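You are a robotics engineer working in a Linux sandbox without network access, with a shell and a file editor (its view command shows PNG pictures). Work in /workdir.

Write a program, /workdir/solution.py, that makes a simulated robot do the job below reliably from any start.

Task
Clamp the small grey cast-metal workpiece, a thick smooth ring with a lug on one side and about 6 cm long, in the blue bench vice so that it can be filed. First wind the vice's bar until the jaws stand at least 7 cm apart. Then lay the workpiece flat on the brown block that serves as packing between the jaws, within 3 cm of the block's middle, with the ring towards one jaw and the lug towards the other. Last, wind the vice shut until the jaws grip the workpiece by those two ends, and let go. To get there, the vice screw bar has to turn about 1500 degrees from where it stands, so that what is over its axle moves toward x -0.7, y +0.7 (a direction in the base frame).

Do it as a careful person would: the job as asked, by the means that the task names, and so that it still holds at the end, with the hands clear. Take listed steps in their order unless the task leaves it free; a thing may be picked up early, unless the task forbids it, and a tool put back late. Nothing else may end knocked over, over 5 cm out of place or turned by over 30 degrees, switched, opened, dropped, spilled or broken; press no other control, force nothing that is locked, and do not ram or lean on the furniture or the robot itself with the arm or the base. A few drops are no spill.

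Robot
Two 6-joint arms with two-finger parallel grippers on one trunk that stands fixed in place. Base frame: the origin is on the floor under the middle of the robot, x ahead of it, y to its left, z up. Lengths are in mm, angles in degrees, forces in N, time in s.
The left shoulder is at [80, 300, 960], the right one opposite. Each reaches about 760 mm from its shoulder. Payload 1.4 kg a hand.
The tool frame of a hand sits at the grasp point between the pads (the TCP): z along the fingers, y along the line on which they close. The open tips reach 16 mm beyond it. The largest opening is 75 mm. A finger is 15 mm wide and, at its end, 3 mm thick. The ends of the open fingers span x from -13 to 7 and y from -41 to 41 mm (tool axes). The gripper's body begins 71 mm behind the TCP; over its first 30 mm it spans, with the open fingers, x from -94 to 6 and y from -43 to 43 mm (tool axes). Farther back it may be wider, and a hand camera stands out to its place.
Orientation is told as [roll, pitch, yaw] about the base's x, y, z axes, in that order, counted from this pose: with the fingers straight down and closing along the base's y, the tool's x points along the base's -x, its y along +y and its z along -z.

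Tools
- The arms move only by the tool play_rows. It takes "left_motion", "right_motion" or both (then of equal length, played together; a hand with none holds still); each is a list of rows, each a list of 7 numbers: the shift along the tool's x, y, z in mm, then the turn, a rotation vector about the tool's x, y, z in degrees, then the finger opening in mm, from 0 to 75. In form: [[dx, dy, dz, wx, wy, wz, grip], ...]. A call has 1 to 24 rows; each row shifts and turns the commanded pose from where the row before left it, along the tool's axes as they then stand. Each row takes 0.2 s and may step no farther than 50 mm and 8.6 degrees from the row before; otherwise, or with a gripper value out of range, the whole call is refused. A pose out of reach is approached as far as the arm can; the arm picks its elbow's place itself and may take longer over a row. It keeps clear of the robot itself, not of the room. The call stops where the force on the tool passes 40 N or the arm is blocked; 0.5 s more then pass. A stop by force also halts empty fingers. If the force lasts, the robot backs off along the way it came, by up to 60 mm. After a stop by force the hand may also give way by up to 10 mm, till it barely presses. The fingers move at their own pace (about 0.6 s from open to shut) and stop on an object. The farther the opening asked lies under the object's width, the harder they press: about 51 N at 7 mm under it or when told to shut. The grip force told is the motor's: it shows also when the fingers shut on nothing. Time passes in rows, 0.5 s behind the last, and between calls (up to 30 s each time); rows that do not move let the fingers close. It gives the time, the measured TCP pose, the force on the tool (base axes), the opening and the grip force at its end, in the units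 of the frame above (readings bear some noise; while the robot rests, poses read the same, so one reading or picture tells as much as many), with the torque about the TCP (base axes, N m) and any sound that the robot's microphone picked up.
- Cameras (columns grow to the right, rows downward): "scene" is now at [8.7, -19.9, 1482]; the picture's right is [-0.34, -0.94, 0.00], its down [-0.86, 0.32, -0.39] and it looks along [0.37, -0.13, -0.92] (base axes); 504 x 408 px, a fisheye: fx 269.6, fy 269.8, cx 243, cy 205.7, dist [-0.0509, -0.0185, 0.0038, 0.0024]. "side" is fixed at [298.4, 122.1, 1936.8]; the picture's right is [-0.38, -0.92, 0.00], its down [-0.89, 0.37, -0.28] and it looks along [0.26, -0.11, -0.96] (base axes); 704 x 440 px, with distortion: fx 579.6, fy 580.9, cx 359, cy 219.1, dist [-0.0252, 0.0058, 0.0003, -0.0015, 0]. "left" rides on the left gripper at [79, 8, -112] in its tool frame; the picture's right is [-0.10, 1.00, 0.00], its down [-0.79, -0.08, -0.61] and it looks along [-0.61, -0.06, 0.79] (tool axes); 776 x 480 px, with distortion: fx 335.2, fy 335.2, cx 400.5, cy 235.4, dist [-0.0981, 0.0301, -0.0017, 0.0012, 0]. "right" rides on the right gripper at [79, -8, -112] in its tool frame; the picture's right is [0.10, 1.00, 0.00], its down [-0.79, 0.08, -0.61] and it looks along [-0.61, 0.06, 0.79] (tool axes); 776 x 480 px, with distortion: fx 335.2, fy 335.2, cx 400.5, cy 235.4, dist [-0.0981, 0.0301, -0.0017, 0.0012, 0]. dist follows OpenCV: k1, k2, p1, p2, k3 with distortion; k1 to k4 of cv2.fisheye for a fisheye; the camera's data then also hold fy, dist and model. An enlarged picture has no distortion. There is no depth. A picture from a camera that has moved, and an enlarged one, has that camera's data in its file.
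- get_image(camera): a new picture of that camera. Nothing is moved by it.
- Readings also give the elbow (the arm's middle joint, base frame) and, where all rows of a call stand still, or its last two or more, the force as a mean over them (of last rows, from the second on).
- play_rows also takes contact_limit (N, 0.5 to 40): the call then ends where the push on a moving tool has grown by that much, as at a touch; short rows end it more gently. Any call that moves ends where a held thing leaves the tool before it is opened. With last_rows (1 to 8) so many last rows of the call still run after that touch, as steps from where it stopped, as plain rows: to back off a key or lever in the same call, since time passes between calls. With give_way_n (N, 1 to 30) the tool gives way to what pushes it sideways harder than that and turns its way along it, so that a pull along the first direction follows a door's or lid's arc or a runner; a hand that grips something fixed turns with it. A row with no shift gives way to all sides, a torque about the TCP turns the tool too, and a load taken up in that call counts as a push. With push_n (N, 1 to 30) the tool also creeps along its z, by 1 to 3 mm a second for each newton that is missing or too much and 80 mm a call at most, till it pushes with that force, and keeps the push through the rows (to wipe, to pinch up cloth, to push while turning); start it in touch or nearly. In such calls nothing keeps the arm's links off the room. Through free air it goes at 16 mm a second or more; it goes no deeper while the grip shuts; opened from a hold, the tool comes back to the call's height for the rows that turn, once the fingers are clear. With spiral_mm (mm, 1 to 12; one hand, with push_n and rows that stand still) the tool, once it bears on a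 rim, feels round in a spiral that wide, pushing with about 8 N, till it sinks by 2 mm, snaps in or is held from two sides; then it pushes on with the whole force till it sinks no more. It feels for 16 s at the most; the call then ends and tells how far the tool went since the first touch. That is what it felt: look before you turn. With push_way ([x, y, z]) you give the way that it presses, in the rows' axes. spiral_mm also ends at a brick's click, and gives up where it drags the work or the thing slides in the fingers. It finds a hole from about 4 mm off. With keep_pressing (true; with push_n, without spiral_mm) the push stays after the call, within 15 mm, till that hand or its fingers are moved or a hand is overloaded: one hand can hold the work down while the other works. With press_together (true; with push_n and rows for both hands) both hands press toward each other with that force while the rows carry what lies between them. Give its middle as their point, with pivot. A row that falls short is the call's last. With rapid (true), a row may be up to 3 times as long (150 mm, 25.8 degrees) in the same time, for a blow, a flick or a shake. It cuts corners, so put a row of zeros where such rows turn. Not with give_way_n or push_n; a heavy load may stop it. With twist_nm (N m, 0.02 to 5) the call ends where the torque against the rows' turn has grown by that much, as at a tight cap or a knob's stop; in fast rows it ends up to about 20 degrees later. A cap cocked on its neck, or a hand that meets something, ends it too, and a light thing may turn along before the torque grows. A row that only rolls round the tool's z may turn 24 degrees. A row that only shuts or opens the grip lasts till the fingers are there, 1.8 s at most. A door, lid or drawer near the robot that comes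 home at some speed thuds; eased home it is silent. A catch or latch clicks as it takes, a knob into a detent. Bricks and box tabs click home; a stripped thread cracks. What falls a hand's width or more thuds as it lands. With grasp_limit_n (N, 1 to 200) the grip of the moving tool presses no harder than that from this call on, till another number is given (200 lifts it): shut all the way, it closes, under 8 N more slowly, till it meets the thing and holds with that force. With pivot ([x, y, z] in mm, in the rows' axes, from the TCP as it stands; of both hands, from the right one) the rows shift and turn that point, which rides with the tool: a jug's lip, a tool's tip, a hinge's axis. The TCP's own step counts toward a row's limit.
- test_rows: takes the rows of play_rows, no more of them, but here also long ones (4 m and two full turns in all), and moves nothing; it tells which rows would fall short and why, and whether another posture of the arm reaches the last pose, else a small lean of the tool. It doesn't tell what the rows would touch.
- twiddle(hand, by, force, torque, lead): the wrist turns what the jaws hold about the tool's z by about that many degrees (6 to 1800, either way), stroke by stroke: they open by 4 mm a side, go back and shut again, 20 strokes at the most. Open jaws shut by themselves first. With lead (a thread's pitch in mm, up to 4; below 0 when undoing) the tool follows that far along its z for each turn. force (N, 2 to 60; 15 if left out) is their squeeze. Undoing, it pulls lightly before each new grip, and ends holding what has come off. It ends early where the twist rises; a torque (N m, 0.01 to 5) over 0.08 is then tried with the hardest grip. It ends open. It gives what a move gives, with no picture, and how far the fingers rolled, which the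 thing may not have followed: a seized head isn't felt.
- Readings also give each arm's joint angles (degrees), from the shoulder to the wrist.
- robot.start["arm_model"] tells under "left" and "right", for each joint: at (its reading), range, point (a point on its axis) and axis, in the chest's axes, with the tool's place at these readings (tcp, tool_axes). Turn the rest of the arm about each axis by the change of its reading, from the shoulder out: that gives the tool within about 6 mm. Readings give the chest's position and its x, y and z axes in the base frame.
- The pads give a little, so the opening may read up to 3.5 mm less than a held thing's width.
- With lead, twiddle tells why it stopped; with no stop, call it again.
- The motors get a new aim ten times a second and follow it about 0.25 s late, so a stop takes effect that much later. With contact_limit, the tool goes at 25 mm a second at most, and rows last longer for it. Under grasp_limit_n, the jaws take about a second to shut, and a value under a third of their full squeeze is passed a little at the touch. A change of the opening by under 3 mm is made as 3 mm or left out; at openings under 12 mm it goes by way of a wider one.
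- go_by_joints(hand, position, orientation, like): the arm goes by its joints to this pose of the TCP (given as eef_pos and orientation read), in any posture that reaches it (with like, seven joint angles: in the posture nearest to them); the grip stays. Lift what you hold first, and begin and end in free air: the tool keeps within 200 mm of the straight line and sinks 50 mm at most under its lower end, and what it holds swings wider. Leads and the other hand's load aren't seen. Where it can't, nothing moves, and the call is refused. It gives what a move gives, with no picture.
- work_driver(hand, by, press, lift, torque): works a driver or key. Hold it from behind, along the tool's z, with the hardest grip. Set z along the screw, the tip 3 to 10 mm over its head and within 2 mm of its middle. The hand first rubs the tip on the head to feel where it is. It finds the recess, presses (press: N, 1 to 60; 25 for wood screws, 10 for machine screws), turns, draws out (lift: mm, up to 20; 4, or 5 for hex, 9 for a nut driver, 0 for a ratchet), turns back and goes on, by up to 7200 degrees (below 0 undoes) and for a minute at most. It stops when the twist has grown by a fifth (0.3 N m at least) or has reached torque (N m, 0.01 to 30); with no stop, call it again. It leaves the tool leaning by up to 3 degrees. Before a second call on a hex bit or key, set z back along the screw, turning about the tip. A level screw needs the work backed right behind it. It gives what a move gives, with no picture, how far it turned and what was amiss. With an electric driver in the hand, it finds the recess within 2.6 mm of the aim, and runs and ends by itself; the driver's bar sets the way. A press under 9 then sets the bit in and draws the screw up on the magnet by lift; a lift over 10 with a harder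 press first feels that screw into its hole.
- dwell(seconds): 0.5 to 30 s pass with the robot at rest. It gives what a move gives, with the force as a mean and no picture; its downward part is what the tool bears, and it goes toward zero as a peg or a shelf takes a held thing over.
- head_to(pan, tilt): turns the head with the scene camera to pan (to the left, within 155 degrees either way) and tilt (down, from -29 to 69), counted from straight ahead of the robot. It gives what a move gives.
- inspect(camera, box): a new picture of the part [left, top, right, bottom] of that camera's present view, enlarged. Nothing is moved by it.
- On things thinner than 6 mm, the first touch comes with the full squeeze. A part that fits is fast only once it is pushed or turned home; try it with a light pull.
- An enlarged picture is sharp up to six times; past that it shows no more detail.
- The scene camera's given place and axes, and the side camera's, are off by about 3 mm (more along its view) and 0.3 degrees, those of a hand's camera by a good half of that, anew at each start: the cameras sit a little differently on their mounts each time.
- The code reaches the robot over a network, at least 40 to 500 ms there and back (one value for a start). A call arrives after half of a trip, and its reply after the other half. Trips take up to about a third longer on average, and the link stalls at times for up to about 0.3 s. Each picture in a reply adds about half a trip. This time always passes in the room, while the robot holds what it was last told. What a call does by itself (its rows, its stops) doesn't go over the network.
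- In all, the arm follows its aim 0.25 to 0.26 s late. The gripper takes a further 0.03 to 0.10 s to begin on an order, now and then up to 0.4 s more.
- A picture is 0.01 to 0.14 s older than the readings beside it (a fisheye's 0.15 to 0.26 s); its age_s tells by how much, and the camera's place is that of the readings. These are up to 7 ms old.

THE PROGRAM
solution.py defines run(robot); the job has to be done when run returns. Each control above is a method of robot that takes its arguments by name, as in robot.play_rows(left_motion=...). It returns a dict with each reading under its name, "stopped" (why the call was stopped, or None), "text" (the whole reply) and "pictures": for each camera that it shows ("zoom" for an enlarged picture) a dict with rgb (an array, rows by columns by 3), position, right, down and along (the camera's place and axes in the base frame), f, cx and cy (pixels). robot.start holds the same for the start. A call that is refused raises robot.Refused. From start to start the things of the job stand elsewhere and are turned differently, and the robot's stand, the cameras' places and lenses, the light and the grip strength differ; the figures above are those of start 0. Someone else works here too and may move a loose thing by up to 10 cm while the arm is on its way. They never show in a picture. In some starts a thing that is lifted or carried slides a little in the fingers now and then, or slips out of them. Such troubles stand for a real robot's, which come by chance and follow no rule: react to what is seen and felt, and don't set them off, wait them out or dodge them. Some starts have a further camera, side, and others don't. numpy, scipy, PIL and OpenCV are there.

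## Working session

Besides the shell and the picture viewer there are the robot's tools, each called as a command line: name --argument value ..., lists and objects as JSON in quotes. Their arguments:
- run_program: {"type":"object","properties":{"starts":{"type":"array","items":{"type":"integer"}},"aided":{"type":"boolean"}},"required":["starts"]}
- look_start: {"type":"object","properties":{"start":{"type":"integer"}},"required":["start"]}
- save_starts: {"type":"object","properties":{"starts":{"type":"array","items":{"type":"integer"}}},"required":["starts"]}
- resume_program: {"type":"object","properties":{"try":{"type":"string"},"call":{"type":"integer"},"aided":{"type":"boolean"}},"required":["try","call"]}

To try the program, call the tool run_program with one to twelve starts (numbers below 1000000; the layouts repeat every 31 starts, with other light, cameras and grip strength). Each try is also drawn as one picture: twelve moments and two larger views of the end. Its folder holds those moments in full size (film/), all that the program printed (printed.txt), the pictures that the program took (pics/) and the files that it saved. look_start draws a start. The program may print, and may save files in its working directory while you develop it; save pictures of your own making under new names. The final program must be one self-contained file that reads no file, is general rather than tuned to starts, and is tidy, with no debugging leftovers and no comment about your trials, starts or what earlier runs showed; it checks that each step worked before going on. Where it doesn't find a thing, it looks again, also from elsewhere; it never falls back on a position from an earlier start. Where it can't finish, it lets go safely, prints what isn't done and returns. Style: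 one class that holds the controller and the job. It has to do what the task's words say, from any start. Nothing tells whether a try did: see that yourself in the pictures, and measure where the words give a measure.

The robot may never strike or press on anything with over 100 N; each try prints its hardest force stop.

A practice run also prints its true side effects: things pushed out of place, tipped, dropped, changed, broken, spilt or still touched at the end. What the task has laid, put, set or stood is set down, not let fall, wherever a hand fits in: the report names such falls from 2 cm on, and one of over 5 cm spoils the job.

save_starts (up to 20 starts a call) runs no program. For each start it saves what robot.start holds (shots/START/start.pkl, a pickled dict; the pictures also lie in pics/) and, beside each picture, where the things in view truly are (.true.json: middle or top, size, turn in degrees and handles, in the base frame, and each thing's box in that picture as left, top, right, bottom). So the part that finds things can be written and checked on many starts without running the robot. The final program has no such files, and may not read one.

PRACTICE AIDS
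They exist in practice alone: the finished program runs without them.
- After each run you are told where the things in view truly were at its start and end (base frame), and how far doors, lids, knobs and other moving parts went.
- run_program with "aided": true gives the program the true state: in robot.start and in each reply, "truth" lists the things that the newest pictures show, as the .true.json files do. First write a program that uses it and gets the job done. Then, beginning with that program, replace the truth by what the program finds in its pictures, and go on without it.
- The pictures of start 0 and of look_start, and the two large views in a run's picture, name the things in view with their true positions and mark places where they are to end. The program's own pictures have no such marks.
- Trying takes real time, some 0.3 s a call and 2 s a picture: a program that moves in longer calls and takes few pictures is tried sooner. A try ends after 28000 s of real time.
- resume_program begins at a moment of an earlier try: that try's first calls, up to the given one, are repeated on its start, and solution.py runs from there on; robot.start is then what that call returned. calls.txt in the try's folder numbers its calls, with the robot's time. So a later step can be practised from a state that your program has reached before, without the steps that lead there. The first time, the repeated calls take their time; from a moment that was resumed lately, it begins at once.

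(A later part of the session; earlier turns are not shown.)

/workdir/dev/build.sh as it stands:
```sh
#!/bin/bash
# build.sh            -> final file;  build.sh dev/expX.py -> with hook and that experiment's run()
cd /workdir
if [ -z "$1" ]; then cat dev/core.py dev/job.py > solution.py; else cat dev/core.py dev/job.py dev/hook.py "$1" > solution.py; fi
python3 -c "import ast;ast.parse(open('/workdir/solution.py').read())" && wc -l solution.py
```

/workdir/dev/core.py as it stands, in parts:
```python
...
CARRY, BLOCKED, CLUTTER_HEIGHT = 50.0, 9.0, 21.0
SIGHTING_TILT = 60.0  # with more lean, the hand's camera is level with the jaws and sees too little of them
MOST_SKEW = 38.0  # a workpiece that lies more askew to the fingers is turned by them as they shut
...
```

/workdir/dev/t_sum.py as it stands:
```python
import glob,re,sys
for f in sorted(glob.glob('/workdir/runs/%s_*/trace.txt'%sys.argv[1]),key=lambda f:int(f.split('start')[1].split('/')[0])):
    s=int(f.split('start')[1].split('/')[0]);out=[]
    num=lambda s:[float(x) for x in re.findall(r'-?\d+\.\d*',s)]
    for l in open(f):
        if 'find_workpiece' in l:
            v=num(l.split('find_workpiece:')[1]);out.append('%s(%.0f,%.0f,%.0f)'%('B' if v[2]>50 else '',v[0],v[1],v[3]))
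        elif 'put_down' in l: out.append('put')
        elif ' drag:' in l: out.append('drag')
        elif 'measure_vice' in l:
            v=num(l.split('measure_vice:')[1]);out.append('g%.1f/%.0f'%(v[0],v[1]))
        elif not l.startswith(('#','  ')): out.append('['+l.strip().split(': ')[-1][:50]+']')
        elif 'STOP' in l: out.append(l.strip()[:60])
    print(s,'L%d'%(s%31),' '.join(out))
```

run_program --starts '[802483,358873,544,575,606,637,551,582,613,644]' --aided true

```text
start 802483: the program ran to its end; ended at 258 s after 160 calls; force stops 0; side effects: none; picture: runs/049_start802483/film.png
truly, at the start (base frame, mm): vice screw bar middle [633.0, -103.0, 914.0], turned to 3000.0 degrees (shut 0.0, open 200.0); cast alloy bracket middle [755.0, 211.0, 877.0], turned -7.0 degrees; sanding block middle [701.0, -34.0, 945.0], turned -45.0 degrees; front wheel axle middle [510.0, 240.0, 878.0], turned 45.0 degrees; greasy drive sprocket middle [552.0, 283.0, 873.0], turned -45.0 degrees; axle nut middle [575.0, 175.0, 878.0], turned 45.0 degrees; kitchen scale tare button middle [692.0, 360.0, 887.0], slid to -0.0 (shut 0.0, open 2.0); kitchen scale middle [714.0, 460.0, 877.0], turned -45.0 degrees; round engine cover middle [536.0, 627.0, 877.0], turned -25.0 degrees; vice jaw middle [686.0, -50.0, 938.0], slid to 50.0 (shut 0.0, open 80.0)
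truly, at the end (base frame, mm): vice screw bar middle [626.0, -109.0, 914.0], turned to 3532.9 degrees (shut 0.0, open 200.0); cast alloy bracket middle [697.0, -34.0, 969.0], turned 45.0 degrees; sanding block middle [695.0, -41.0, 945.0], turned -45.0 degrees; front wheel axle middle [510.0, 240.0, 878.0], turned 45.0 degrees; greasy drive sprocket middle [552.0, 283.0, 873.0], turned -45.0 degrees; axle nut middle [575.0, 175.0, 878.0], turned 45.0 degrees
truly, parts that move: vice screw bar turns from 0 (shut) to 200 (open) degrees: 3000 at the start, 3000 to 4489.1 on the way, 3532.9 at the end; kitchen scale tare button slides from 0 (shut) to 2 (open) mm: -0 at the start, -0 to -0 on the way, -0 at the end; vice jaw slides from 0 (shut) to 80 (open) mm: 50 at the start, 50 to 74.8 on the way, 58.9 at the end; bench grinder switch turns from -7 (shut) to 7 (open) degrees: -7 at the start, -7 to -7 on the way, -7 at the end; bench grinder wheels turns from 0 (shut) to 180 (open) degrees: 0 at the start, 0 to 0 on the way, 0 at the end
The workpiece is clamped in the vice.

start 358873: the program ran to its end; ended at 332 s after 170 calls; force stops 0; side effects: none; picture: runs/049_start358873/film.png
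truly, at the start (base frame, mm): vice screw bar middle [633.0, -103.0, 914.0], turned to 3000.0 degrees (shut 0.0, open 200.0); cast alloy bracket middle [755.0, 211.0, 877.0], turned -7.0 degrees; sanding block middle [701.0, -34.0, 945.0], turned -45.0 degrees; front wheel axle middle [510.0, 240.0, 878.0], turned 45.0 degrees; greasy drive sprocket middle [552.0, 283.0, 873.0], turned -45.0 degrees; axle nut middle [575.0, 175.0, 878.0], turned 45.0 degrees; kitchen scale tare button middle [692.0, 360.0, 887.0], slid to -0.0 (shut 0.0, open 2.0); kitchen scale middle [714.0, 460.0, 877.0], turned -45.0 degrees; round engine cover middle [536.0, 627.0, 877.0], turned -25.0 degrees; vice jaw middle [686.0, -50.0, 938.0], slid to 50.0 (shut 0.0, open 80.0)
truly, at the end (base frame, mm): vice screw bar middle [626.0, -109.0, 914.0], turned to 3533.1 degrees (shut 0.0, open 200.0); cast alloy bracket middle [698.0, -36.0, 969.0], turned 45.0 degrees; sanding block middle [695.0, -40.0, 945.0], turned -45.0 degrees; front wheel axle middle [510.0, 240.0, 878.0], turned 45.0 degrees; greasy drive sprocket middle [551.0, 283.0, 873.0], turned -44.0 degrees; axle nut middle [575.0, 175.0, 878.0], turned 45.0 degrees; round engine cover middle [536.0, 627.0, 877.0], turned -25.0 degrees
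truly, parts that move: vice screw bar turns from 0 (shut) to 200 (open) degrees: 3000 at the start, 3000 to 4486.1 on the way, 3533.1 at the end; kitchen scale tare button slides from 0 (shut) to 2 (open) mm: -0 at the start, -0 to -0 on the way, -0 at the end; vice jaw slides from 0 (shut) to 80 (open) mm: 50 at the start, 50 to 74.8 on the way, 58.9 at the end; bench grinder switch turns from -7 (shut) to 7 (open) degrees: -7 at the start, -7 to -7 on the way, -7 at the end; bench grinder wheels turns from 0 (shut) to 180 (open) degrees: 0 at the start, 0 to 0 on the way, 0 at the end
The workpiece is clamped in the vice.

start 544: the program ran to its end; ended at 279 s after 170 calls; force stops 0; side effects: none; picture: runs/049_start544/film.png
truly, at the start (base frame, mm): vice screw bar middle [633.0, -103.0, 914.0], turned to 3000.0 degrees (shut 0.0, open 200.0); cast alloy bracket middle [755.0, 211.0, 877.0], turned -7.0 degrees; sanding block middle [701.0, -34.0, 945.0], turned -45.0 degrees; front wheel axle middle [510.0, 240.0, 878.0], turned 45.0 degrees; greasy drive sprocket middle [552.0, 283.0, 873.0], turned -45.0 degrees; axle nut middle [575.0, 175.0, 878.0], turned 45.0 degrees; kitchen scale tare button middle [692.0, 360.0, 887.0], slid to -0.0 (shut 0.0, open 2.0); kitchen scale middle [714.0, 460.0, 877.0], turned -45.0 degrees; round engine cover middle [536.0, 627.0, 877.0], turned -25.0 degrees; vice jaw middle [686.0, -50.0, 938.0], slid to 50.0 (shut 0.0, open 80.0)
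truly, at the end (base frame, mm): vice screw bar middle [626.0, -109.0, 914.0], turned to 3532.7 degrees (shut 0.0, open 200.0); cast alloy bracket middle [695.0, -32.0, 969.0], turned 45.0 degrees; sanding block middle [695.0, -41.0, 945.0], turned -45.0 degrees; front wheel axle middle [510.0, 240.0, 878.0], turned 45.0 degrees; greasy drive sprocket middle [552.0, 283.0, 873.0], turned -45.0 degrees; axle nut middle [575.0, 175.0, 878.0], turned 45.0 degrees
truly, parts that move: vice screw bar turns from 0 (shut) to 200 (open) degrees: 3000 at the start, 3000 to 4488 on the way, 3532.7 at the end; kitchen scale tare button slides from 0 (shut) to 2 (open) mm: -0 at the start, -0 to -0 on the way, -0 at the end; vice jaw slides from 0 (shut) to 80 (open) mm: 50 at the start, 50 to 74.8 on the way, 58.9 at the end; bench grinder switch turns from -7 (shut) to 7 (open) degrees: -7 at the start, -7 to -7 on the way, -7 at the end; bench grinder wheels turns from 0 (shut) to 180 (open) degrees: 0 at the start, 0 to 0 on the way, 0 at the end
The workpiece is clamped in the vice.

start 575: the program ran to its end; ended at 311 s after 200 calls; force stops 0; side effects: none; picture: runs/049_start575/film.png
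truly, at the start (base frame, mm): vice screw bar middle [633.0, -103.0, 914.0], turned to 3000.0 degrees (shut 0.0, open 200.0); cast alloy bracket middle [755.0, 211.0, 877.0], turned -7.0 degrees; sanding block middle [701.0, -34.0, 945.0], turned -45.0 degrees; front wheel axle middle [510.0, 240.0, 878.0], turned 45.0 degrees; greasy drive sprocket middle [552.0, 283.0, 873.0], turned -45.0 degrees; axle nut middle [575.0, 175.0, 878.0], turned 45.0 degrees; kitchen scale tare button middle [692.0, 360.0, 887.0], slid to -0.0 (shut 0.0, open 2.0); kitchen scale middle [714.0, 460.0, 877.0], turned -45.0 degrees; round engine cover middle [536.0, 627.0, 877.0], turned -25.0 degrees; vice jaw middle [686.0, -50.0, 938.0], slid to 50.0 (shut 0.0, open 80.0)
truly, at the end (base frame, mm): vice screw bar middle [626.0, -109.0, 914.0], turned to 3533.1 degrees (shut 0.0, open 200.0); cast alloy bracket middle [697.0, -35.0, 969.0], turned 45.0 degrees; sanding block middle [695.0, -40.0, 945.0], turned -44.0 degrees; front wheel axle middle [510.0, 240.0, 878.0], turned 45.0 degrees; greasy drive sprocket middle [552.0, 283.0, 873.0], turned -45.0 degrees; axle nut middle [575.0, 175.0, 878.0], turned 45.0 degrees; round engine cover middle [536.0, 627.0, 877.0], turned -25.0 degrees
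truly, parts that move: vice screw bar turns from 0 (shut) to 200 (open) degrees: 3000 at the start, 3000 to 4485.2 on the way, 3533.1 at the end; kitchen scale tare button slides from 0 (shut) to 2 (open) mm: -0 at the start, -0 to -0 on the way, -0 at the end; vice jaw slides from 0 (shut) to 80 (open) mm: 50 at the start, 50 to 74.8 on the way, 58.9 at the end; bench grinder switch turns from -7 (shut) to 7 (open) degrees: -7 at the start, -7 to -7 on the way, -7 at the end; bench grinder wheels turns from 0 (shut) to 180 (open) degrees: 0 at the start, 0 to 0 on the way, 0 at the end
The workpiece is clamped in the vice.

start 606: the program ran to its end; ended at 270 s after 179 calls; force stops 0; side effects: none; picture: runs/049_start606/film.png
truly, at the start (base frame, mm): vice screw bar middle [633.0, -103.0, 914.0], turned to 3000.0 degrees (shut 0.0, open 200.0); cast alloy bracket middle [755.0, 211.0, 877.0], turned -7.0 degrees; sanding block middle [701.0, -34.0, 945.0], turned -45.0 degrees; front wheel axle middle [510.0, 240.0, 878.0], turned 45.0 degrees; greasy drive sprocket middle [552.0, 283.0, 873.0], turned -45.0 degrees; axle nut middle [575.0, 175.0, 878.0], turned 45.0 degrees; kitchen scale tare button middle [692.0, 360.0, 887.0], slid to -0.0 (shut 0.0, open 2.0); round engine cover middle [536.0, 627.0, 877.0], turned -25.0 degrees; kitchen scale middle [714.0, 460.0, 877.0], turned -45.0 degrees; vice jaw middle [686.0, -50.0, 938.0], slid to 50.0 (shut 0.0, open 80.0)
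truly, at the end (base frame, mm): vice screw bar middle [626.0, -109.0, 914.0], turned to 3533.3 degrees (shut 0.0, open 200.0); cast alloy bracket middle [698.0, -36.0, 969.0], turned 45.0 degrees; sanding block middle [695.0, -40.0, 945.0], turned -44.0 degrees; front wheel axle middle [510.0, 240.0, 878.0], turned 45.0 degrees; greasy drive sprocket middle [552.0, 283.0, 873.0], turned -45.0 degrees; axle nut middle [575.0, 175.0, 878.0], turned 45.0 degrees; round engine cover middle [536.0, 627.0, 877.0], turned -25.0 degrees
truly, parts that move: vice screw bar turns from 0 (shut) to 200 (open) degrees: 3000 at the start, 3000 to 4485.2 on the way, 3533.3 at the end; kitchen scale tare button slides from 0 (shut) to 2 (open) mm: -0 at the start, -0 to -0 on the way, -0 at the end; vice jaw slides from 0 (shut) to 80 (open) mm: 50 at the start, 50 to 74.8 on the way, 58.9 at the end; bench grinder switch turns from -7 (shut) to 7 (open) degrees: -7 at the start, -7 to -7 on the way, -7 at the end; bench grinder wheels turns from 0 (shut) to 180 (open) degrees: 0 at the start, 0 to 0 on the way, 0 at the end
Trouble while laying the workpiece on the block: the workpiece lies out of reach on the block
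The workpiece is clamped in the vice.

start 637: the program ran to its end; ended at 331 s after 181 calls; force stops 0; side effects: none; picture: runs/049_start637/film.png
truly, at the start (base frame, mm): vice screw bar middle [633.0, -103.0, 914.0], turned to 3000.0 degrees (shut 0.0, open 200.0); cast alloy bracket middle [755.0, 211.0, 877.0], turned -7.0 degrees; sanding block middle [701.0, -34.0, 945.0], turned -45.0 degrees; front wheel axle middle [510.0, 240.0, 878.0], turned 45.0 degrees; greasy drive sprocket middle [552.0, 283.0, 873.0], turned -45.0 degrees; axle nut middle [575.0, 175.0, 878.0], turned 45.0 degrees; kitchen scale tare button middle [692.0, 360.0, 887.0], slid to -0.0 (shut 0.0, open 2.0); kitchen scale middle [714.0, 460.0, 877.0], turned -45.0 degrees; round engine cover middle [536.0, 627.0, 877.0], turned -25.0 degrees; vice jaw middle [686.0, -50.0, 938.0], slid to 50.0 (shut 0.0, open 80.0)
truly, at the end (base frame, mm): vice screw bar middle [626.0, -109.0, 914.0], turned to 3533.0 degrees (shut 0.0, open 200.0); cast alloy bracket middle [697.0, -35.0, 969.0], turned 45.0 degrees; sanding block middle [695.0, -40.0, 945.0], turned -45.0 degrees; front wheel axle middle [510.0, 240.0, 878.0], turned 45.0 degrees; greasy drive sprocket middle [552.0, 283.0, 873.0], turned -45.0 degrees; axle nut middle [575.0, 175.0, 878.0], turned 45.0 degrees
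truly, parts that move: vice screw bar turns from 0 (shut) to 200 (open) degrees: 3000 at the start, 3000 to 4487.7 on the way, 3533 at the end; kitchen scale tare button slides from 0 (shut) to 2 (open) mm: -0 at the start, -0 to -0 on the way, -0 at the end; vice jaw slides from 0 (shut) to 80 (open) mm: 50 at the start, 50 to 74.8 on the way, 58.9 at the end; bench grinder switch turns from -7 (shut) to 7 (open) degrees: -7 at the start, -7 to -7 on the way, -7 at the end; bench grinder wheels turns from 0 (shut) to 180 (open) degrees: 0 at the start, 0 to 0 on the way, 0 at the end
The workpiece is clamped in the vice.

start 551: the program ran to its end; ended at 258 s after 169 calls; force stops 0; side effects: none; picture: runs/049_start551/film.png
truly, at the start (base frame, mm): vice screw bar middle [633.0, -103.0, 914.0], turned to 3000.0 degrees (shut 0.0, open 200.0); cast alloy bracket middle [702.0, 147.0, 877.0], turned 68.0 degrees; sanding block middle [701.0, -34.0, 945.0], turned -45.0 degrees; front wheel axle middle [510.0, 240.0, 878.0], turned 45.0 degrees; greasy drive sprocket middle [552.0, 283.0, 873.0], turned -45.0 degrees; axle nut middle [575.0, 175.0, 878.0], turned 45.0 degrees; vice jaw middle [686.0, -50.0, 938.0], slid to 50.0 (shut 0.0, open 80.0); kitchen scale tare button middle [692.0, 360.0, 887.0], slid to -0.0 (shut 0.0, open 2.0); round engine cover middle [536.0, 627.0, 877.0], turned -25.0 degrees; kitchen scale middle [714.0, 460.0, 877.0], turned -45.0 degrees
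truly, at the end (base frame, mm): vice screw bar middle [626.0, -109.0, 914.0], turned to 3533.2 degrees (shut 0.0, open 200.0); cast alloy bracket middle [688.0, -26.0, 969.0], turned 45.0 degrees; sanding block middle [695.0, -40.0, 945.0], turned -45.0 degrees; front wheel axle middle [510.0, 240.0, 878.0], turned 45.0 degrees; greasy drive sprocket middle [552.0, 283.0, 873.0], turned -45.0 degrees; axle nut middle [575.0, 175.0, 878.0], turned 45.0 degrees
truly, parts that move: vice screw bar turns from 0 (shut) to 200 (open) degrees: 3000 at the start, 3000 to 4483.4 on the way, 3533.2 at the end; vice jaw slides from 0 (shut) to 80 (open) mm: 50 at the start, 50 to 74.7 on the way, 58.9 at the end; kitchen scale tare button slides from 0 (shut) to 2 (open) mm: -0 at the start, -0 to -0 on the way, -0 at the end; bench grinder switch turns from -7 (shut) to 7 (open) degrees: -7 at the start, -7 to -7 on the way, -7 at the end; bench grinder wheels turns from 0 (shut) to 180 (open) degrees: 0 at the start, 0 to 0 on the way, 0 at the end
Trouble while laying the workpiece on the block: the workpiece did not go down onto its place
The workpiece is clamped in the vice.

start 582: the program ran to its end; ended at 251 s after 148 calls; force stops 0; side effects: none; picture: runs/049_start582/film.png
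truly, at the start (base frame, mm): vice screw bar middle [633.0, -103.0, 914.0], turned to 3000.0 degrees (shut 0.0, open 200.0); cast alloy bracket middle [702.0, 147.0, 877.0], turned 68.0 degrees; sanding block middle [701.0, -34.0, 945.0], turned -45.0 degrees; front wheel axle middle [510.0, 240.0, 878.0], turned 45.0 degrees; greasy drive sprocket middle [552.0, 283.0, 873.0], turned -45.0 degrees; axle nut middle [575.0, 175.0, 878.0], turned 45.0 degrees; vice jaw middle [686.0, -50.0, 938.0], slid to 50.0 (shut 0.0, open 80.0); kitchen scale tare button middle [692.0, 360.0, 887.0], slid to -0.0 (shut 0.0, open 2.0); round engine cover middle [536.0, 627.0, 877.0], turned -25.0 degrees; kitchen scale middle [714.0, 460.0, 877.0], turned -45.0 degrees
truly, at the end (base frame, mm): vice screw bar middle [626.0, -109.0, 914.0], turned to 3533.2 degrees (shut 0.0, open 200.0); cast alloy bracket middle [693.0, -30.0, 969.0], turned 45.0 degrees; sanding block middle [695.0, -40.0, 945.0], turned -43.0 degrees; front wheel axle middle [510.0, 240.0, 878.0], turned 45.0 degrees; greasy drive sprocket middle [552.0, 283.0, 873.0], turned -45.0 degrees; axle nut middle [575.0, 175.0, 878.0], turned 45.0 degrees
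truly, parts that move: vice screw bar turns from 0 (shut) to 200 (open) degrees: 3000 at the start, 3000 to 4484 on the way, 3533.2 at the end; vice jaw slides from 0 (shut) to 80 (open) mm: 50 at the start, 50 to 74.7 on the way, 58.9 at the end; kitchen scale tare button slides from 0 (shut) to 2 (open) mm: -0 at the start, -0 to -0 on the way, -0 at the end; bench grinder switch turns from -7 (shut) to 7 (open) degrees: -7 at the start, -7 to -7 on the way, -7 at the end; bench grinder wheels turns from 0 (shut) to 180 (open) degrees: 0 at the start, 0 to 0 on the way, 0 at the end
The workpiece is clamped in the vice.

start 613: the program ran to its end; ended at 261 s after 147 calls; force stops 0; side effects: none; picture: runs/049_start613/film.png
truly, at the start (base frame, mm): vice screw bar middle [633.0, -103.0, 914.0], turned to 3000.0 degrees (shut 0.0, open 200.0); cast alloy bracket middle [702.0, 147.0, 877.0], turned 68.0 degrees; sanding block middle [701.0, -34.0, 945.0], turned -45.0 degrees; front wheel axle middle [510.0, 240.0, 878.0], turned 45.0 degrees; greasy drive sprocket middle [552.0, 283.0, 873.0], turned -45.0 degrees; axle nut middle [575.0, 175.0, 878.0], turned 45.0 degrees; vice jaw middle [686.0, -50.0, 938.0], slid to 50.0 (shut 0.0, open 80.0); kitchen scale tare button middle [692.0, 360.0, 887.0], slid to -0.0 (shut 0.0, open 2.0); round engine cover middle [536.0, 627.0, 877.0], turned -25.0 degrees; kitchen scale middle [714.0, 460.0, 877.0], turned -45.0 degrees
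truly, at the end (base frame, mm): vice screw bar middle [626.0, -109.0, 914.0], turned to 3533.3 degrees (shut 0.0, open 200.0); cast alloy bracket middle [688.0, -26.0, 969.0], turned 45.0 degrees; sanding block middle [695.0, -40.0, 945.0], turned -45.0 degrees; front wheel axle middle [510.0, 240.0, 878.0], turned 45.0 degrees; greasy drive sprocket middle [552.0, 283.0, 873.0], turned -45.0 degrees; axle nut middle [575.0, 175.0, 878.0], turned 45.0 degrees; round engine cover middle [536.0, 627.0, 877.0], turned -25.0 degrees
truly, parts that move: vice screw bar turns from 0 (shut) to 200 (open) degrees: 3000 at the start, 3000 to 4486.6 on the way, 3533.3 at the end; vice jaw slides from 0 (shut) to 80 (open) mm: 50 at the start, 50 to 74.8 on the way, 58.9 at the end; kitchen scale tare button slides from 0 (shut) to 2 (open) mm: -0 at the start, -0 to -0 on the way, -0 at the end; bench grinder switch turns from -7 (shut) to 7 (open) degrees: -7 at the start, -7 to -7 on the way, -7 at the end; bench grinder wheels turns from 0 (shut) to 180 (open) degrees: 0 at the start, 0 to 0 on the way, 0 at the end
The workpiece is clamped in the vice.

start 644: the program ran to its end; ended at 314 s after 175 calls; force stops 0; side effects: none; picture: runs/049_start644/film.png
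truly, at the start (base frame, mm): vice screw bar middle [633.0, -103.0, 914.0], turned to 3000.0 degrees (shut 0.0, open 200.0); cast alloy bracket middle [702.0, 147.0, 877.0], turned 68.0 degrees; sanding block middle [701.0, -34.0, 945.0], turned -45.0 degrees; front wheel axle middle [510.0, 240.0, 878.0], turned 45.0 degrees; greasy drive sprocket middle [552.0, 283.0, 873.0], turned -45.0 degrees; axle nut middle [575.0, 175.0, 878.0], turned 45.0 degrees; vice jaw middle [686.0, -50.0, 938.0], slid to 50.0 (shut 0.0, open 80.0); kitchen scale tare button middle [692.0, 360.0, 887.0], slid to -0.0 (shut 0.0, open 2.0); round engine cover middle [536.0, 627.0, 877.0], turned -25.0 degrees; kitchen scale middle [714.0, 460.0, 877.0], turned -45.0 degrees
truly, at the end (base frame, mm): vice screw bar middle [626.0, -109.0, 914.0], turned to 3533.0 degrees (shut 0.0, open 200.0); cast alloy bracket middle [697.0, -34.0, 969.0], turned 45.0 degrees; sanding block middle [694.0, -40.0, 945.0], turned -45.0 degrees; front wheel axle middle [510.0, 240.0, 878.0], turned 45.0 degrees; greasy drive sprocket middle [552.0, 283.0, 873.0], turned -45.0 degrees; axle nut middle [575.0, 175.0, 878.0], turned 45.0 degrees; round engine cover middle [536.0, 627.0, 877.0], turned -25.0 degrees
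truly, parts that move: vice screw bar turns from 0 (shut) to 200 (open) degrees: 3000 at the start, 3000 to 4484.8 on the way, 3533 at the end; vice jaw slides from 0 (shut) to 80 (open) mm: 50 at the start, 50 to 74.7 on the way, 58.9 at the end; kitchen scale tare button slides from 0 (shut) to 2 (open) mm: -0 at the start, -0 to -0 on the way, -0 at the end; bench grinder switch turns from -7 (shut) to 7 (open) degrees: -7 at the start, -7 to -7 on the way, -7 at the end; bench grinder wheels turns from 0 (shut) to 180 (open) degrees: 0 at the start, 0 to 0 on the way, 0 at the end
The workpiece is clamped in the vice.
```

```bash
cd /workdir/dev && export OMP_NUM_THREADS=1 && python3 t_sum.py 049 | cut -c1-330
```

```text
544 L17 g76.6/78 (193,127,128) drag (175,328,126) put (55,174,178) put B(-29,5,173) g60.6/24 g60.4/22 [The workpiece is clamped in the vice.]
551 L24 g76.4/74 (113,132,-158) put (57,168,166) [the workpiece did not go down onto its place] put g76.4/72 (61,168,169) put B(-30,15,177) g60.4/24 g60.3/22 [The workpiece is clamped in the vice.]
575 L17 g76.5/74 (192,127,129) drag (175,326,127) put (43,180,179) put B(-31,2,173) g60.2/30 g60.1/22 [The workpiece is clamped in the vice.]
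582 L24 g76.2/74 (113,132,-158) put (54,172,167) put B(-33,8,174) g60.0/26 g60.0/22 [The workpiece is clamped in the vice.]
606 L17 g75.9/74 (192,127,128) drag (171,320,127) put (46,178,179) put B(-32,1,173) [the workpiece lies out of reach on the block] g75.6/74 B(-32,1,173) g59.9/32 g59.7/24 [The workpiece is clamped in the vice.]
613 L24 g76.2/75 (113,132,-158) put (56,170,166) put B(-33,14,177) g60.1/22 g60.1/22 [The workpiece is clamped in the vice.]
637 L17 g76.6/78 (193,127,128) drag (172,324,127) put (41,180,179) put B(-27,2,175) g60.3/22 g60.3/22 [The workpiece is clamped in the vice.]
644 L24 g76.0/75 (112,132,-158) put (58,169,166) put B(-23,21,-179) put B(-29,4,178) g59.7/24 g59.7/22 [The workpiece is clamped in the vice.]
358873 L17 g75.9/75 (192,127,128) drag (138,257,128) put (42,180,179) put B(-26,1,178) g59.6/24 g59.5/22 [The workpiece is clamped in the vice.]
802483 L17 g76.7/80 (193,127,128) drag (172,326,127) put (44,179,178) put B(-28,3,174) g60.7/22 g60.7/22 [The workpiece is clamped in the vice.]
```

```bash
cd /workdir && grep -n "plan_move\|put_down\|pick_up\|approach\|Trouble" runs/049_start551/trace.txt | cut -c1-220
```

```text
7:#19 t=22 approach: [-0.4, 0.5, -1.5, -0.1, 0.1, -0.1], push, [ 0.1, -0.4, 0.2], true, [ 110.1, 131.2, 0. , -157. , 18. , 0. ]
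32:#47 t=67 plan_move: 71.0, l [113.1 132.1 0. ] az-8 t69 l4, l [ 56. 170. 0.] az-40 t66 l4, 170.0
37:#52 t=79 approach: [-0.6, 0.1, 0.1, 0.4, -0. , -0.3], push, [ 1.4, -0.7, -1. ], true, [ 110. , 131.9, 0. , -157. , 18. , 0. ]
38:#54 t=83 pick_up: 32.8, [ 113.3, 129.7, 35. , -157.5, 3.3], true, [ 110.9, 124.9, 32. , -161. , 20. , 3. ]
41:#59 t=88 approach: [ 0.2, -0.1, -3.7, 0.3, 0.3, -0.2], push, [ 0.7, -0.5, 0.2], true, [ 55.3, 163.8, 37. , 166. , 20. , 3. ]
42:#62 t=91 approach: [ 0.5, 0.8, -0.8, 0.1, 0. , -0.1], push, [ 2.2, -2.2, -1.6], true, [ 53.9, 168. , 0. , 166. , 20. , 2. ]
43:#64 t=95 put_down: [ 56.5, 170.8, 0. , 170. , 0. ], true, [ 54.6, 168.7, 0. , 166. , 18. , 0. ]
45:#67 t=98 plan_move: 47.0, r [ 56.9 168.1 0. ] az-15 t69 l4, r [-28.2 14. 92. ] az0 t63 l9, 180.0
50:#73 t=110 approach: [ 1.2, 0.2, -1.2, -0. , -0.1, 0.1], push, [-0.5, -0.2, -0.5], true, [ 54.6, 168.7, 0. , 166. , 18. , 0. ]
51:#75 t=114 pick_up: 32.6, [ 56.5, 168. , 33.4, 165.6, 2. ], true, [ 54.6, 167.3, 30. , 166. , 20. , 2. ]
52:#77 t=118 approach: [ 0.6, 0.8, 1.6, 0. , -0.2, 0.2], push, [ 2.5, -0.3, -0.5], true, [ -21.5, 23.3, 136. , -176. , 23. , 4. ]
53:#80 t=122 approach: [ 6. , 1. , 26.9, -1.1, -3.7, 0.9], push, [ 6.3, -2.3, -5.1], true, [ -14.4, 19.3, 125. , -175. , 21. , 3. ]
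54:Trouble while laying the workpiece on the block: the workpiece did not go down onto its place
57:#84 t=128 approach: [ 1.1, 0.3, 0.4, -0.1, -0.1, -0. ], push, [ 4.1, -0.8, -1. ], true, [ 64.6, 167.8, 43. , 169. , 22. , 4. ]
58:#87 t=131 approach: [ 0.1, 1. , 0.9, 0.1, -0.1, 0.1], push, [ 2.9, -0.7, -1.3], true, [ 59.7, 167.1, 5. , 169. , 19. , 1. ]
59:#89 t=134 put_down: [ 57.1, 169.1, 0. , 165.6, 0. ], true, [ 59., 168., 0., 170., 18., 0.]
62:#93 t=138 plan_move: 71.0, r [ 61.1 167.9 0. ] az-11 t69 l4, r [-28.2 14. 92. ] az0 t66 l14, 180.0
67:#98 t=151 approach: [ 1.2, -1.4, -0.1, -0.2, -0. , -0.2], push, [ 1.9, -0.3, -1. ], true, [ 59., 168., 0., 170., 18., 0.]
68:#100 t=154 pick_up: 32.6, [ 60.1, 168.4, 27.2, 169.3, 1.7], true, [ 58.3, 168.5, 23. , 169. , 20. , 1. ]
69:#104 t=161 approach: [ 1.9, 1.4, -10.1, 0.3, 0.8, 0. ], push, [-1.2, 0. , 1.1], true, [-32.8, 15.6, 133. , 180. , 19. , 1. ]
70:#107 t=164 approach: [ 0.8, 1.7, -1.8, 0.3, 0.2, 0.1], push, [ 1. , -0.1, -0.4], true, [-30.6, 16.3, 100. , 180. , 22. , 3. ]
71:#109 t=169 put_down: [ -27.5, 15.8, 92. , -179.9, 0. ], true, [-31.3, 15.6, 92. , 180. , 18. , 0. ]
77:#117 t=182 approach: [ 1.1, 0.9, 0.9, 0.2, -0.2, -0.1], push, [-1.3, 0.2, 0.5], true, [-31.3, 15.6, 92. , 180. , 18. , 0. ]
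110:#155 t=237 approach: [-0.2, 0.7, -1.6, 0. , 0.1, 0.1], push, [-2.6, -0.1, 0.4], true, [-21.1, 15.6, 92. , 180. , 18. , 0. ]
```

```bash
cd /workdir && for s in 582 613 644; do echo == $s; grep  "plan_move\|put_down\|pick_up\|approach\|Trouble" runs/049_start$s/trace.txt | sed -n '8,22p' | cut -c1-200; done; for d in runs/0[2-4]*; do s=${d#*start}; if [ $((s%31)) = 24 ]; then echo $d $(wc -l < $d/calls.txt) $(grep -c Trouble $d/printed.txt); fi; done
```

```text
== 582
#69 t=113 plan_move: 62.0, r [ 54. 172.2 0. ] az-13 t69 l4, r [-28.1 14. 92. ] az0 t66 l14, 180.0
#77 t=130 approach: [-0.7, -0.1, -2. , 0.1, 0.1, -0. ], push, [ 2.3, -0.7, -1.3], true, [ 51.9, 171.9, 0. , 168. , 18. , 0. ]
#79 t=134 pick_up: 32.5, [ 54.4, 172.4, 28.4, 167.8, 1.5], true, [ 52.5, 169.4, 26. , 166. , 19. , 1. ]
#83 t=142 approach: [ 0.8, -0.2, -8.9, 0.3, 0.7, -0.1], push, [-1.5, 0.4, 1.4], true, [-31.4, 13.8, 134. , 178. , 20. , 2. ]
#86 t=146 approach: [-0.5, -0.6, 0.8, -0.1, -0.1, -0.1], push, [ 1.8, -0.2, -0.9], true, [-30.7, 13.1, 103. , 178. , 22. , 3. ]
#88 t=150 put_down: [-28.6, 13.4, 92. , 179.9, 0. ], true, [-35.6, 9.2, 92. , 176. , 18. , 0. ]
#96 t=165 approach: [ 2.2, 1. , -1.5, -0. , 0.1, 0.1], push, [ 0.6, -0.1, 0.2], true, [-35.6, 9.2, 92. , 176. , 18. , 0. ]
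#134 t=228 approach: [ 1.3, -0. , -0.8, 0.1, -0.1, 0.2], push, [-4.5, 0.4, 0.7], true, [-21.1, 9.9, 92. , 180. , 18. , 0. ]
== 613
#68 t=119 plan_move: 63.0, r [ 55.7 170.2 0. ] az-14 t69 l4, r [-28.1 14. 92. ] az0 t66 l14, 180.0
#74 t=134 approach: [ 0.7, -0.8, 0.7, 0.1, -0. , -0.1], push, [ 2.5, -0.5, -1.3], true, [ 53.9, 171. , 0. , 167. , 18. , 0. ]
#76 t=139 pick_up: 32.6, [ 55.4, 171.5, 33.5, 166.6, 2.2], true, [ 53.2, 170.3, 31. , 167. , 20. , 2. ]
#80 t=146 approach: [ 0.3, 0.1, -2.6, -0.1, 0.1, -0.2], push, [0.5, 0. , 0.3], true, [-32.1, 14.8, 139. , 180. , 19. , 2. ]
#83 t=150 approach: [-1. , 0.4, -1.1, 0. , 0.1, 0. ], push, [ 0.7, 0. , -0.5], true, [-30.7, 14.8, 99. , 180. , 22. , 3. ]
#85 t=154 put_down: [ -29.1, 14.4, 92. , -180. , 0. ], true, [-35.6, 15.6, 92. , 180. , 18. , 0. ]
#96 t=173 approach: [-0.4, -0.1, -1.2, 0.1, 0.1, 0.1], push, [ 3.1, -0.8, -0.5], true, [-35.6, 15.6, 92. , 180. , 18. , 0. ]
#132 t=235 approach: [ 0.9, -0.2, 2.2, -0.1, -0.2, -0.1], push, [ 0.1, -0.3, -0.2], true, [-21.1, 15.6, 92. , 180. , 18. , 0. ]
== 644
#76 t=131 plan_move: 46.0, r [ 57.7 168.9 0. ] az-14 t69 l4, r [-28. 14. 92.] az0 t63 l9, 180.0
#82 t=147 approach: [ 0.4, -1.5, -0.4, -0. , 0.2, -0. ], push, [ 2.4, -0.3, -1.6], true, [ 56.1, 168.9, 0. , 167. , 18. , 0. ]
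#84 t=151 pick_up: 32.6, [ 57.9, 169.8, 26.4, 167. , 2. ], true, [ 55.4, 168.2, 24. , 167. , 21. , 2. ]
#88 t=159 approach: [-0.7, 1.7, -0.7, 0.2, 0.4, 0.2], push, [-0.1, 0.1, 0.4], true, [ -27.1, 21.4, 134. , -179. , 22. , 4. ]
#91 t=163 approach: [ 0.1, 0.1, 0.7, -0.1, -0.5, 0. ], push, [-1.9, 0.3, -0.6], true, [ -24.3, 20. , 94. , -179. , 24. , 6. ]
#93 t=167 put_down: [ -27.8, 14.1, 92. , -180. , 0. ], true, [ -25.7, 21.6, 92. , -178. , 18. , 0. ]
#96 t=170 plan_move: 80.0, r [-23.1 20.9 92. ] az-9 t63 l9, r [-28. 0. 92.] az-10 t66 l14, 180.0
#104 t=188 approach: [ 3.7, -1.6, 0.3, -0.5, -1.1, -0. ], push, [-3.9, 1.2, 0.2], true, [ -25.7, 21.6, 92. , -178. , 18. , 0. ]
#106 t=192 pick_up: 32.6, [ -29.8, 24. , 119.8, -179.2, 0.9], true, [ -32.8, 27.2, 120. , -178. , 19. , 1. ]
#109 t=195 approach: [-0.3, -0.5, -0.5, -0. , 0. , 0.1], push, [-0.8, 0.3, 0.9], true, [ -32.1, 5.3, 133. , -178. , 24. , 5. ]
#112 t=199 approach: [-1. , -0.4, 2.5, -0.1, -0.2, -0. ], push, [ 0.6, -0.1, -0.7], true, [ -31.4, 4.6, 98. , -178. , 21. , 2. ]
#114 t=204 put_down: [-29. , -0.4, 92. , 180. , 0. ], true, [ -31.4, 4.6, 92. , -178. , 18. , 0. ]
#123 t=222 approach: [ 1.1, -0.5, -1.1, 0.1, 0.1, -0. ], push, [-1. , -0.2, 0.2], true, [ -31.4, 4.6, 92. , -178. , 18. , 0. ]
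#161 t=289 approach: [ 0.3, -0.4, -0.6, 0.1, -0.2, 0. ], push, [-1.9, -0.2, 0.3], true, [-20.4, 3.5, 92. , 180. , 18. , 0. ]
runs/035_start427 203 0
runs/038_start520 146 0
runs/039_start487654 174 0
runs/042_start98294 207 1
runs/048_start551 143 0
runs/048_start582 164 1
runs/048_start613 150 0
runs/049_start551 169 1
runs/049_start582 148 0
runs/049_start613 147 0
runs/049_start644 175 0
```

```bash
cd /workdir && sed -i 's/^SIGHTING_TILT = 60.0/SIGHTING_TILT = 65.0/' dev/core.py && dev/build.sh && awk 'length>120{print FILENAME": "FNR}' solution.py; python3 -m pyflakes solution.py 2>&1 | head; python3 - <<'EOF'
import ast,re
src=open('/workdir/solution.py').read()
t=ast.parse(src)
names=set()
for n in ast.walk(t):
    if isinstance(n,(ast.FunctionDef,ast.ClassDef)): names.add(n.name)
for n in t.body:
    if isinstance(n,ast.Assign):
        for x in ast.walk(n):
            if isinstance(x,ast.Name) and isinstance(x.ctx,ast.Store): names.add(x.id)
print([n for n in names if len(re.findall(r'\b'+n+r'\b',src))<2])
print([n.name for n in t.body if isinstance(n,ast.ClassDef)])
print(re.findall(r'truth|pickle|open\(|trial|earlier run',src))
EOF
cp solution.py dev/final_050.py; python3 -c "
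import random
random.seed(50)
used=set()
out=[]
while len(out)<12:
    s=random.randrange(1000,1000000)
    out.append(s)
print(out,[s%31 for s in out])"
```

```text
1623 solution.py
python3.13: No module named pyflakes
['__init__']
['ViceJob']
[]
[522704, 898261, 280103, 382783, 669374, 935085, 255258, 727184, 497153, 805155, 347081, 90326] [13, 5, 18, 26, 22, 1, 4, 17, 6, 23, 5, 23]
```

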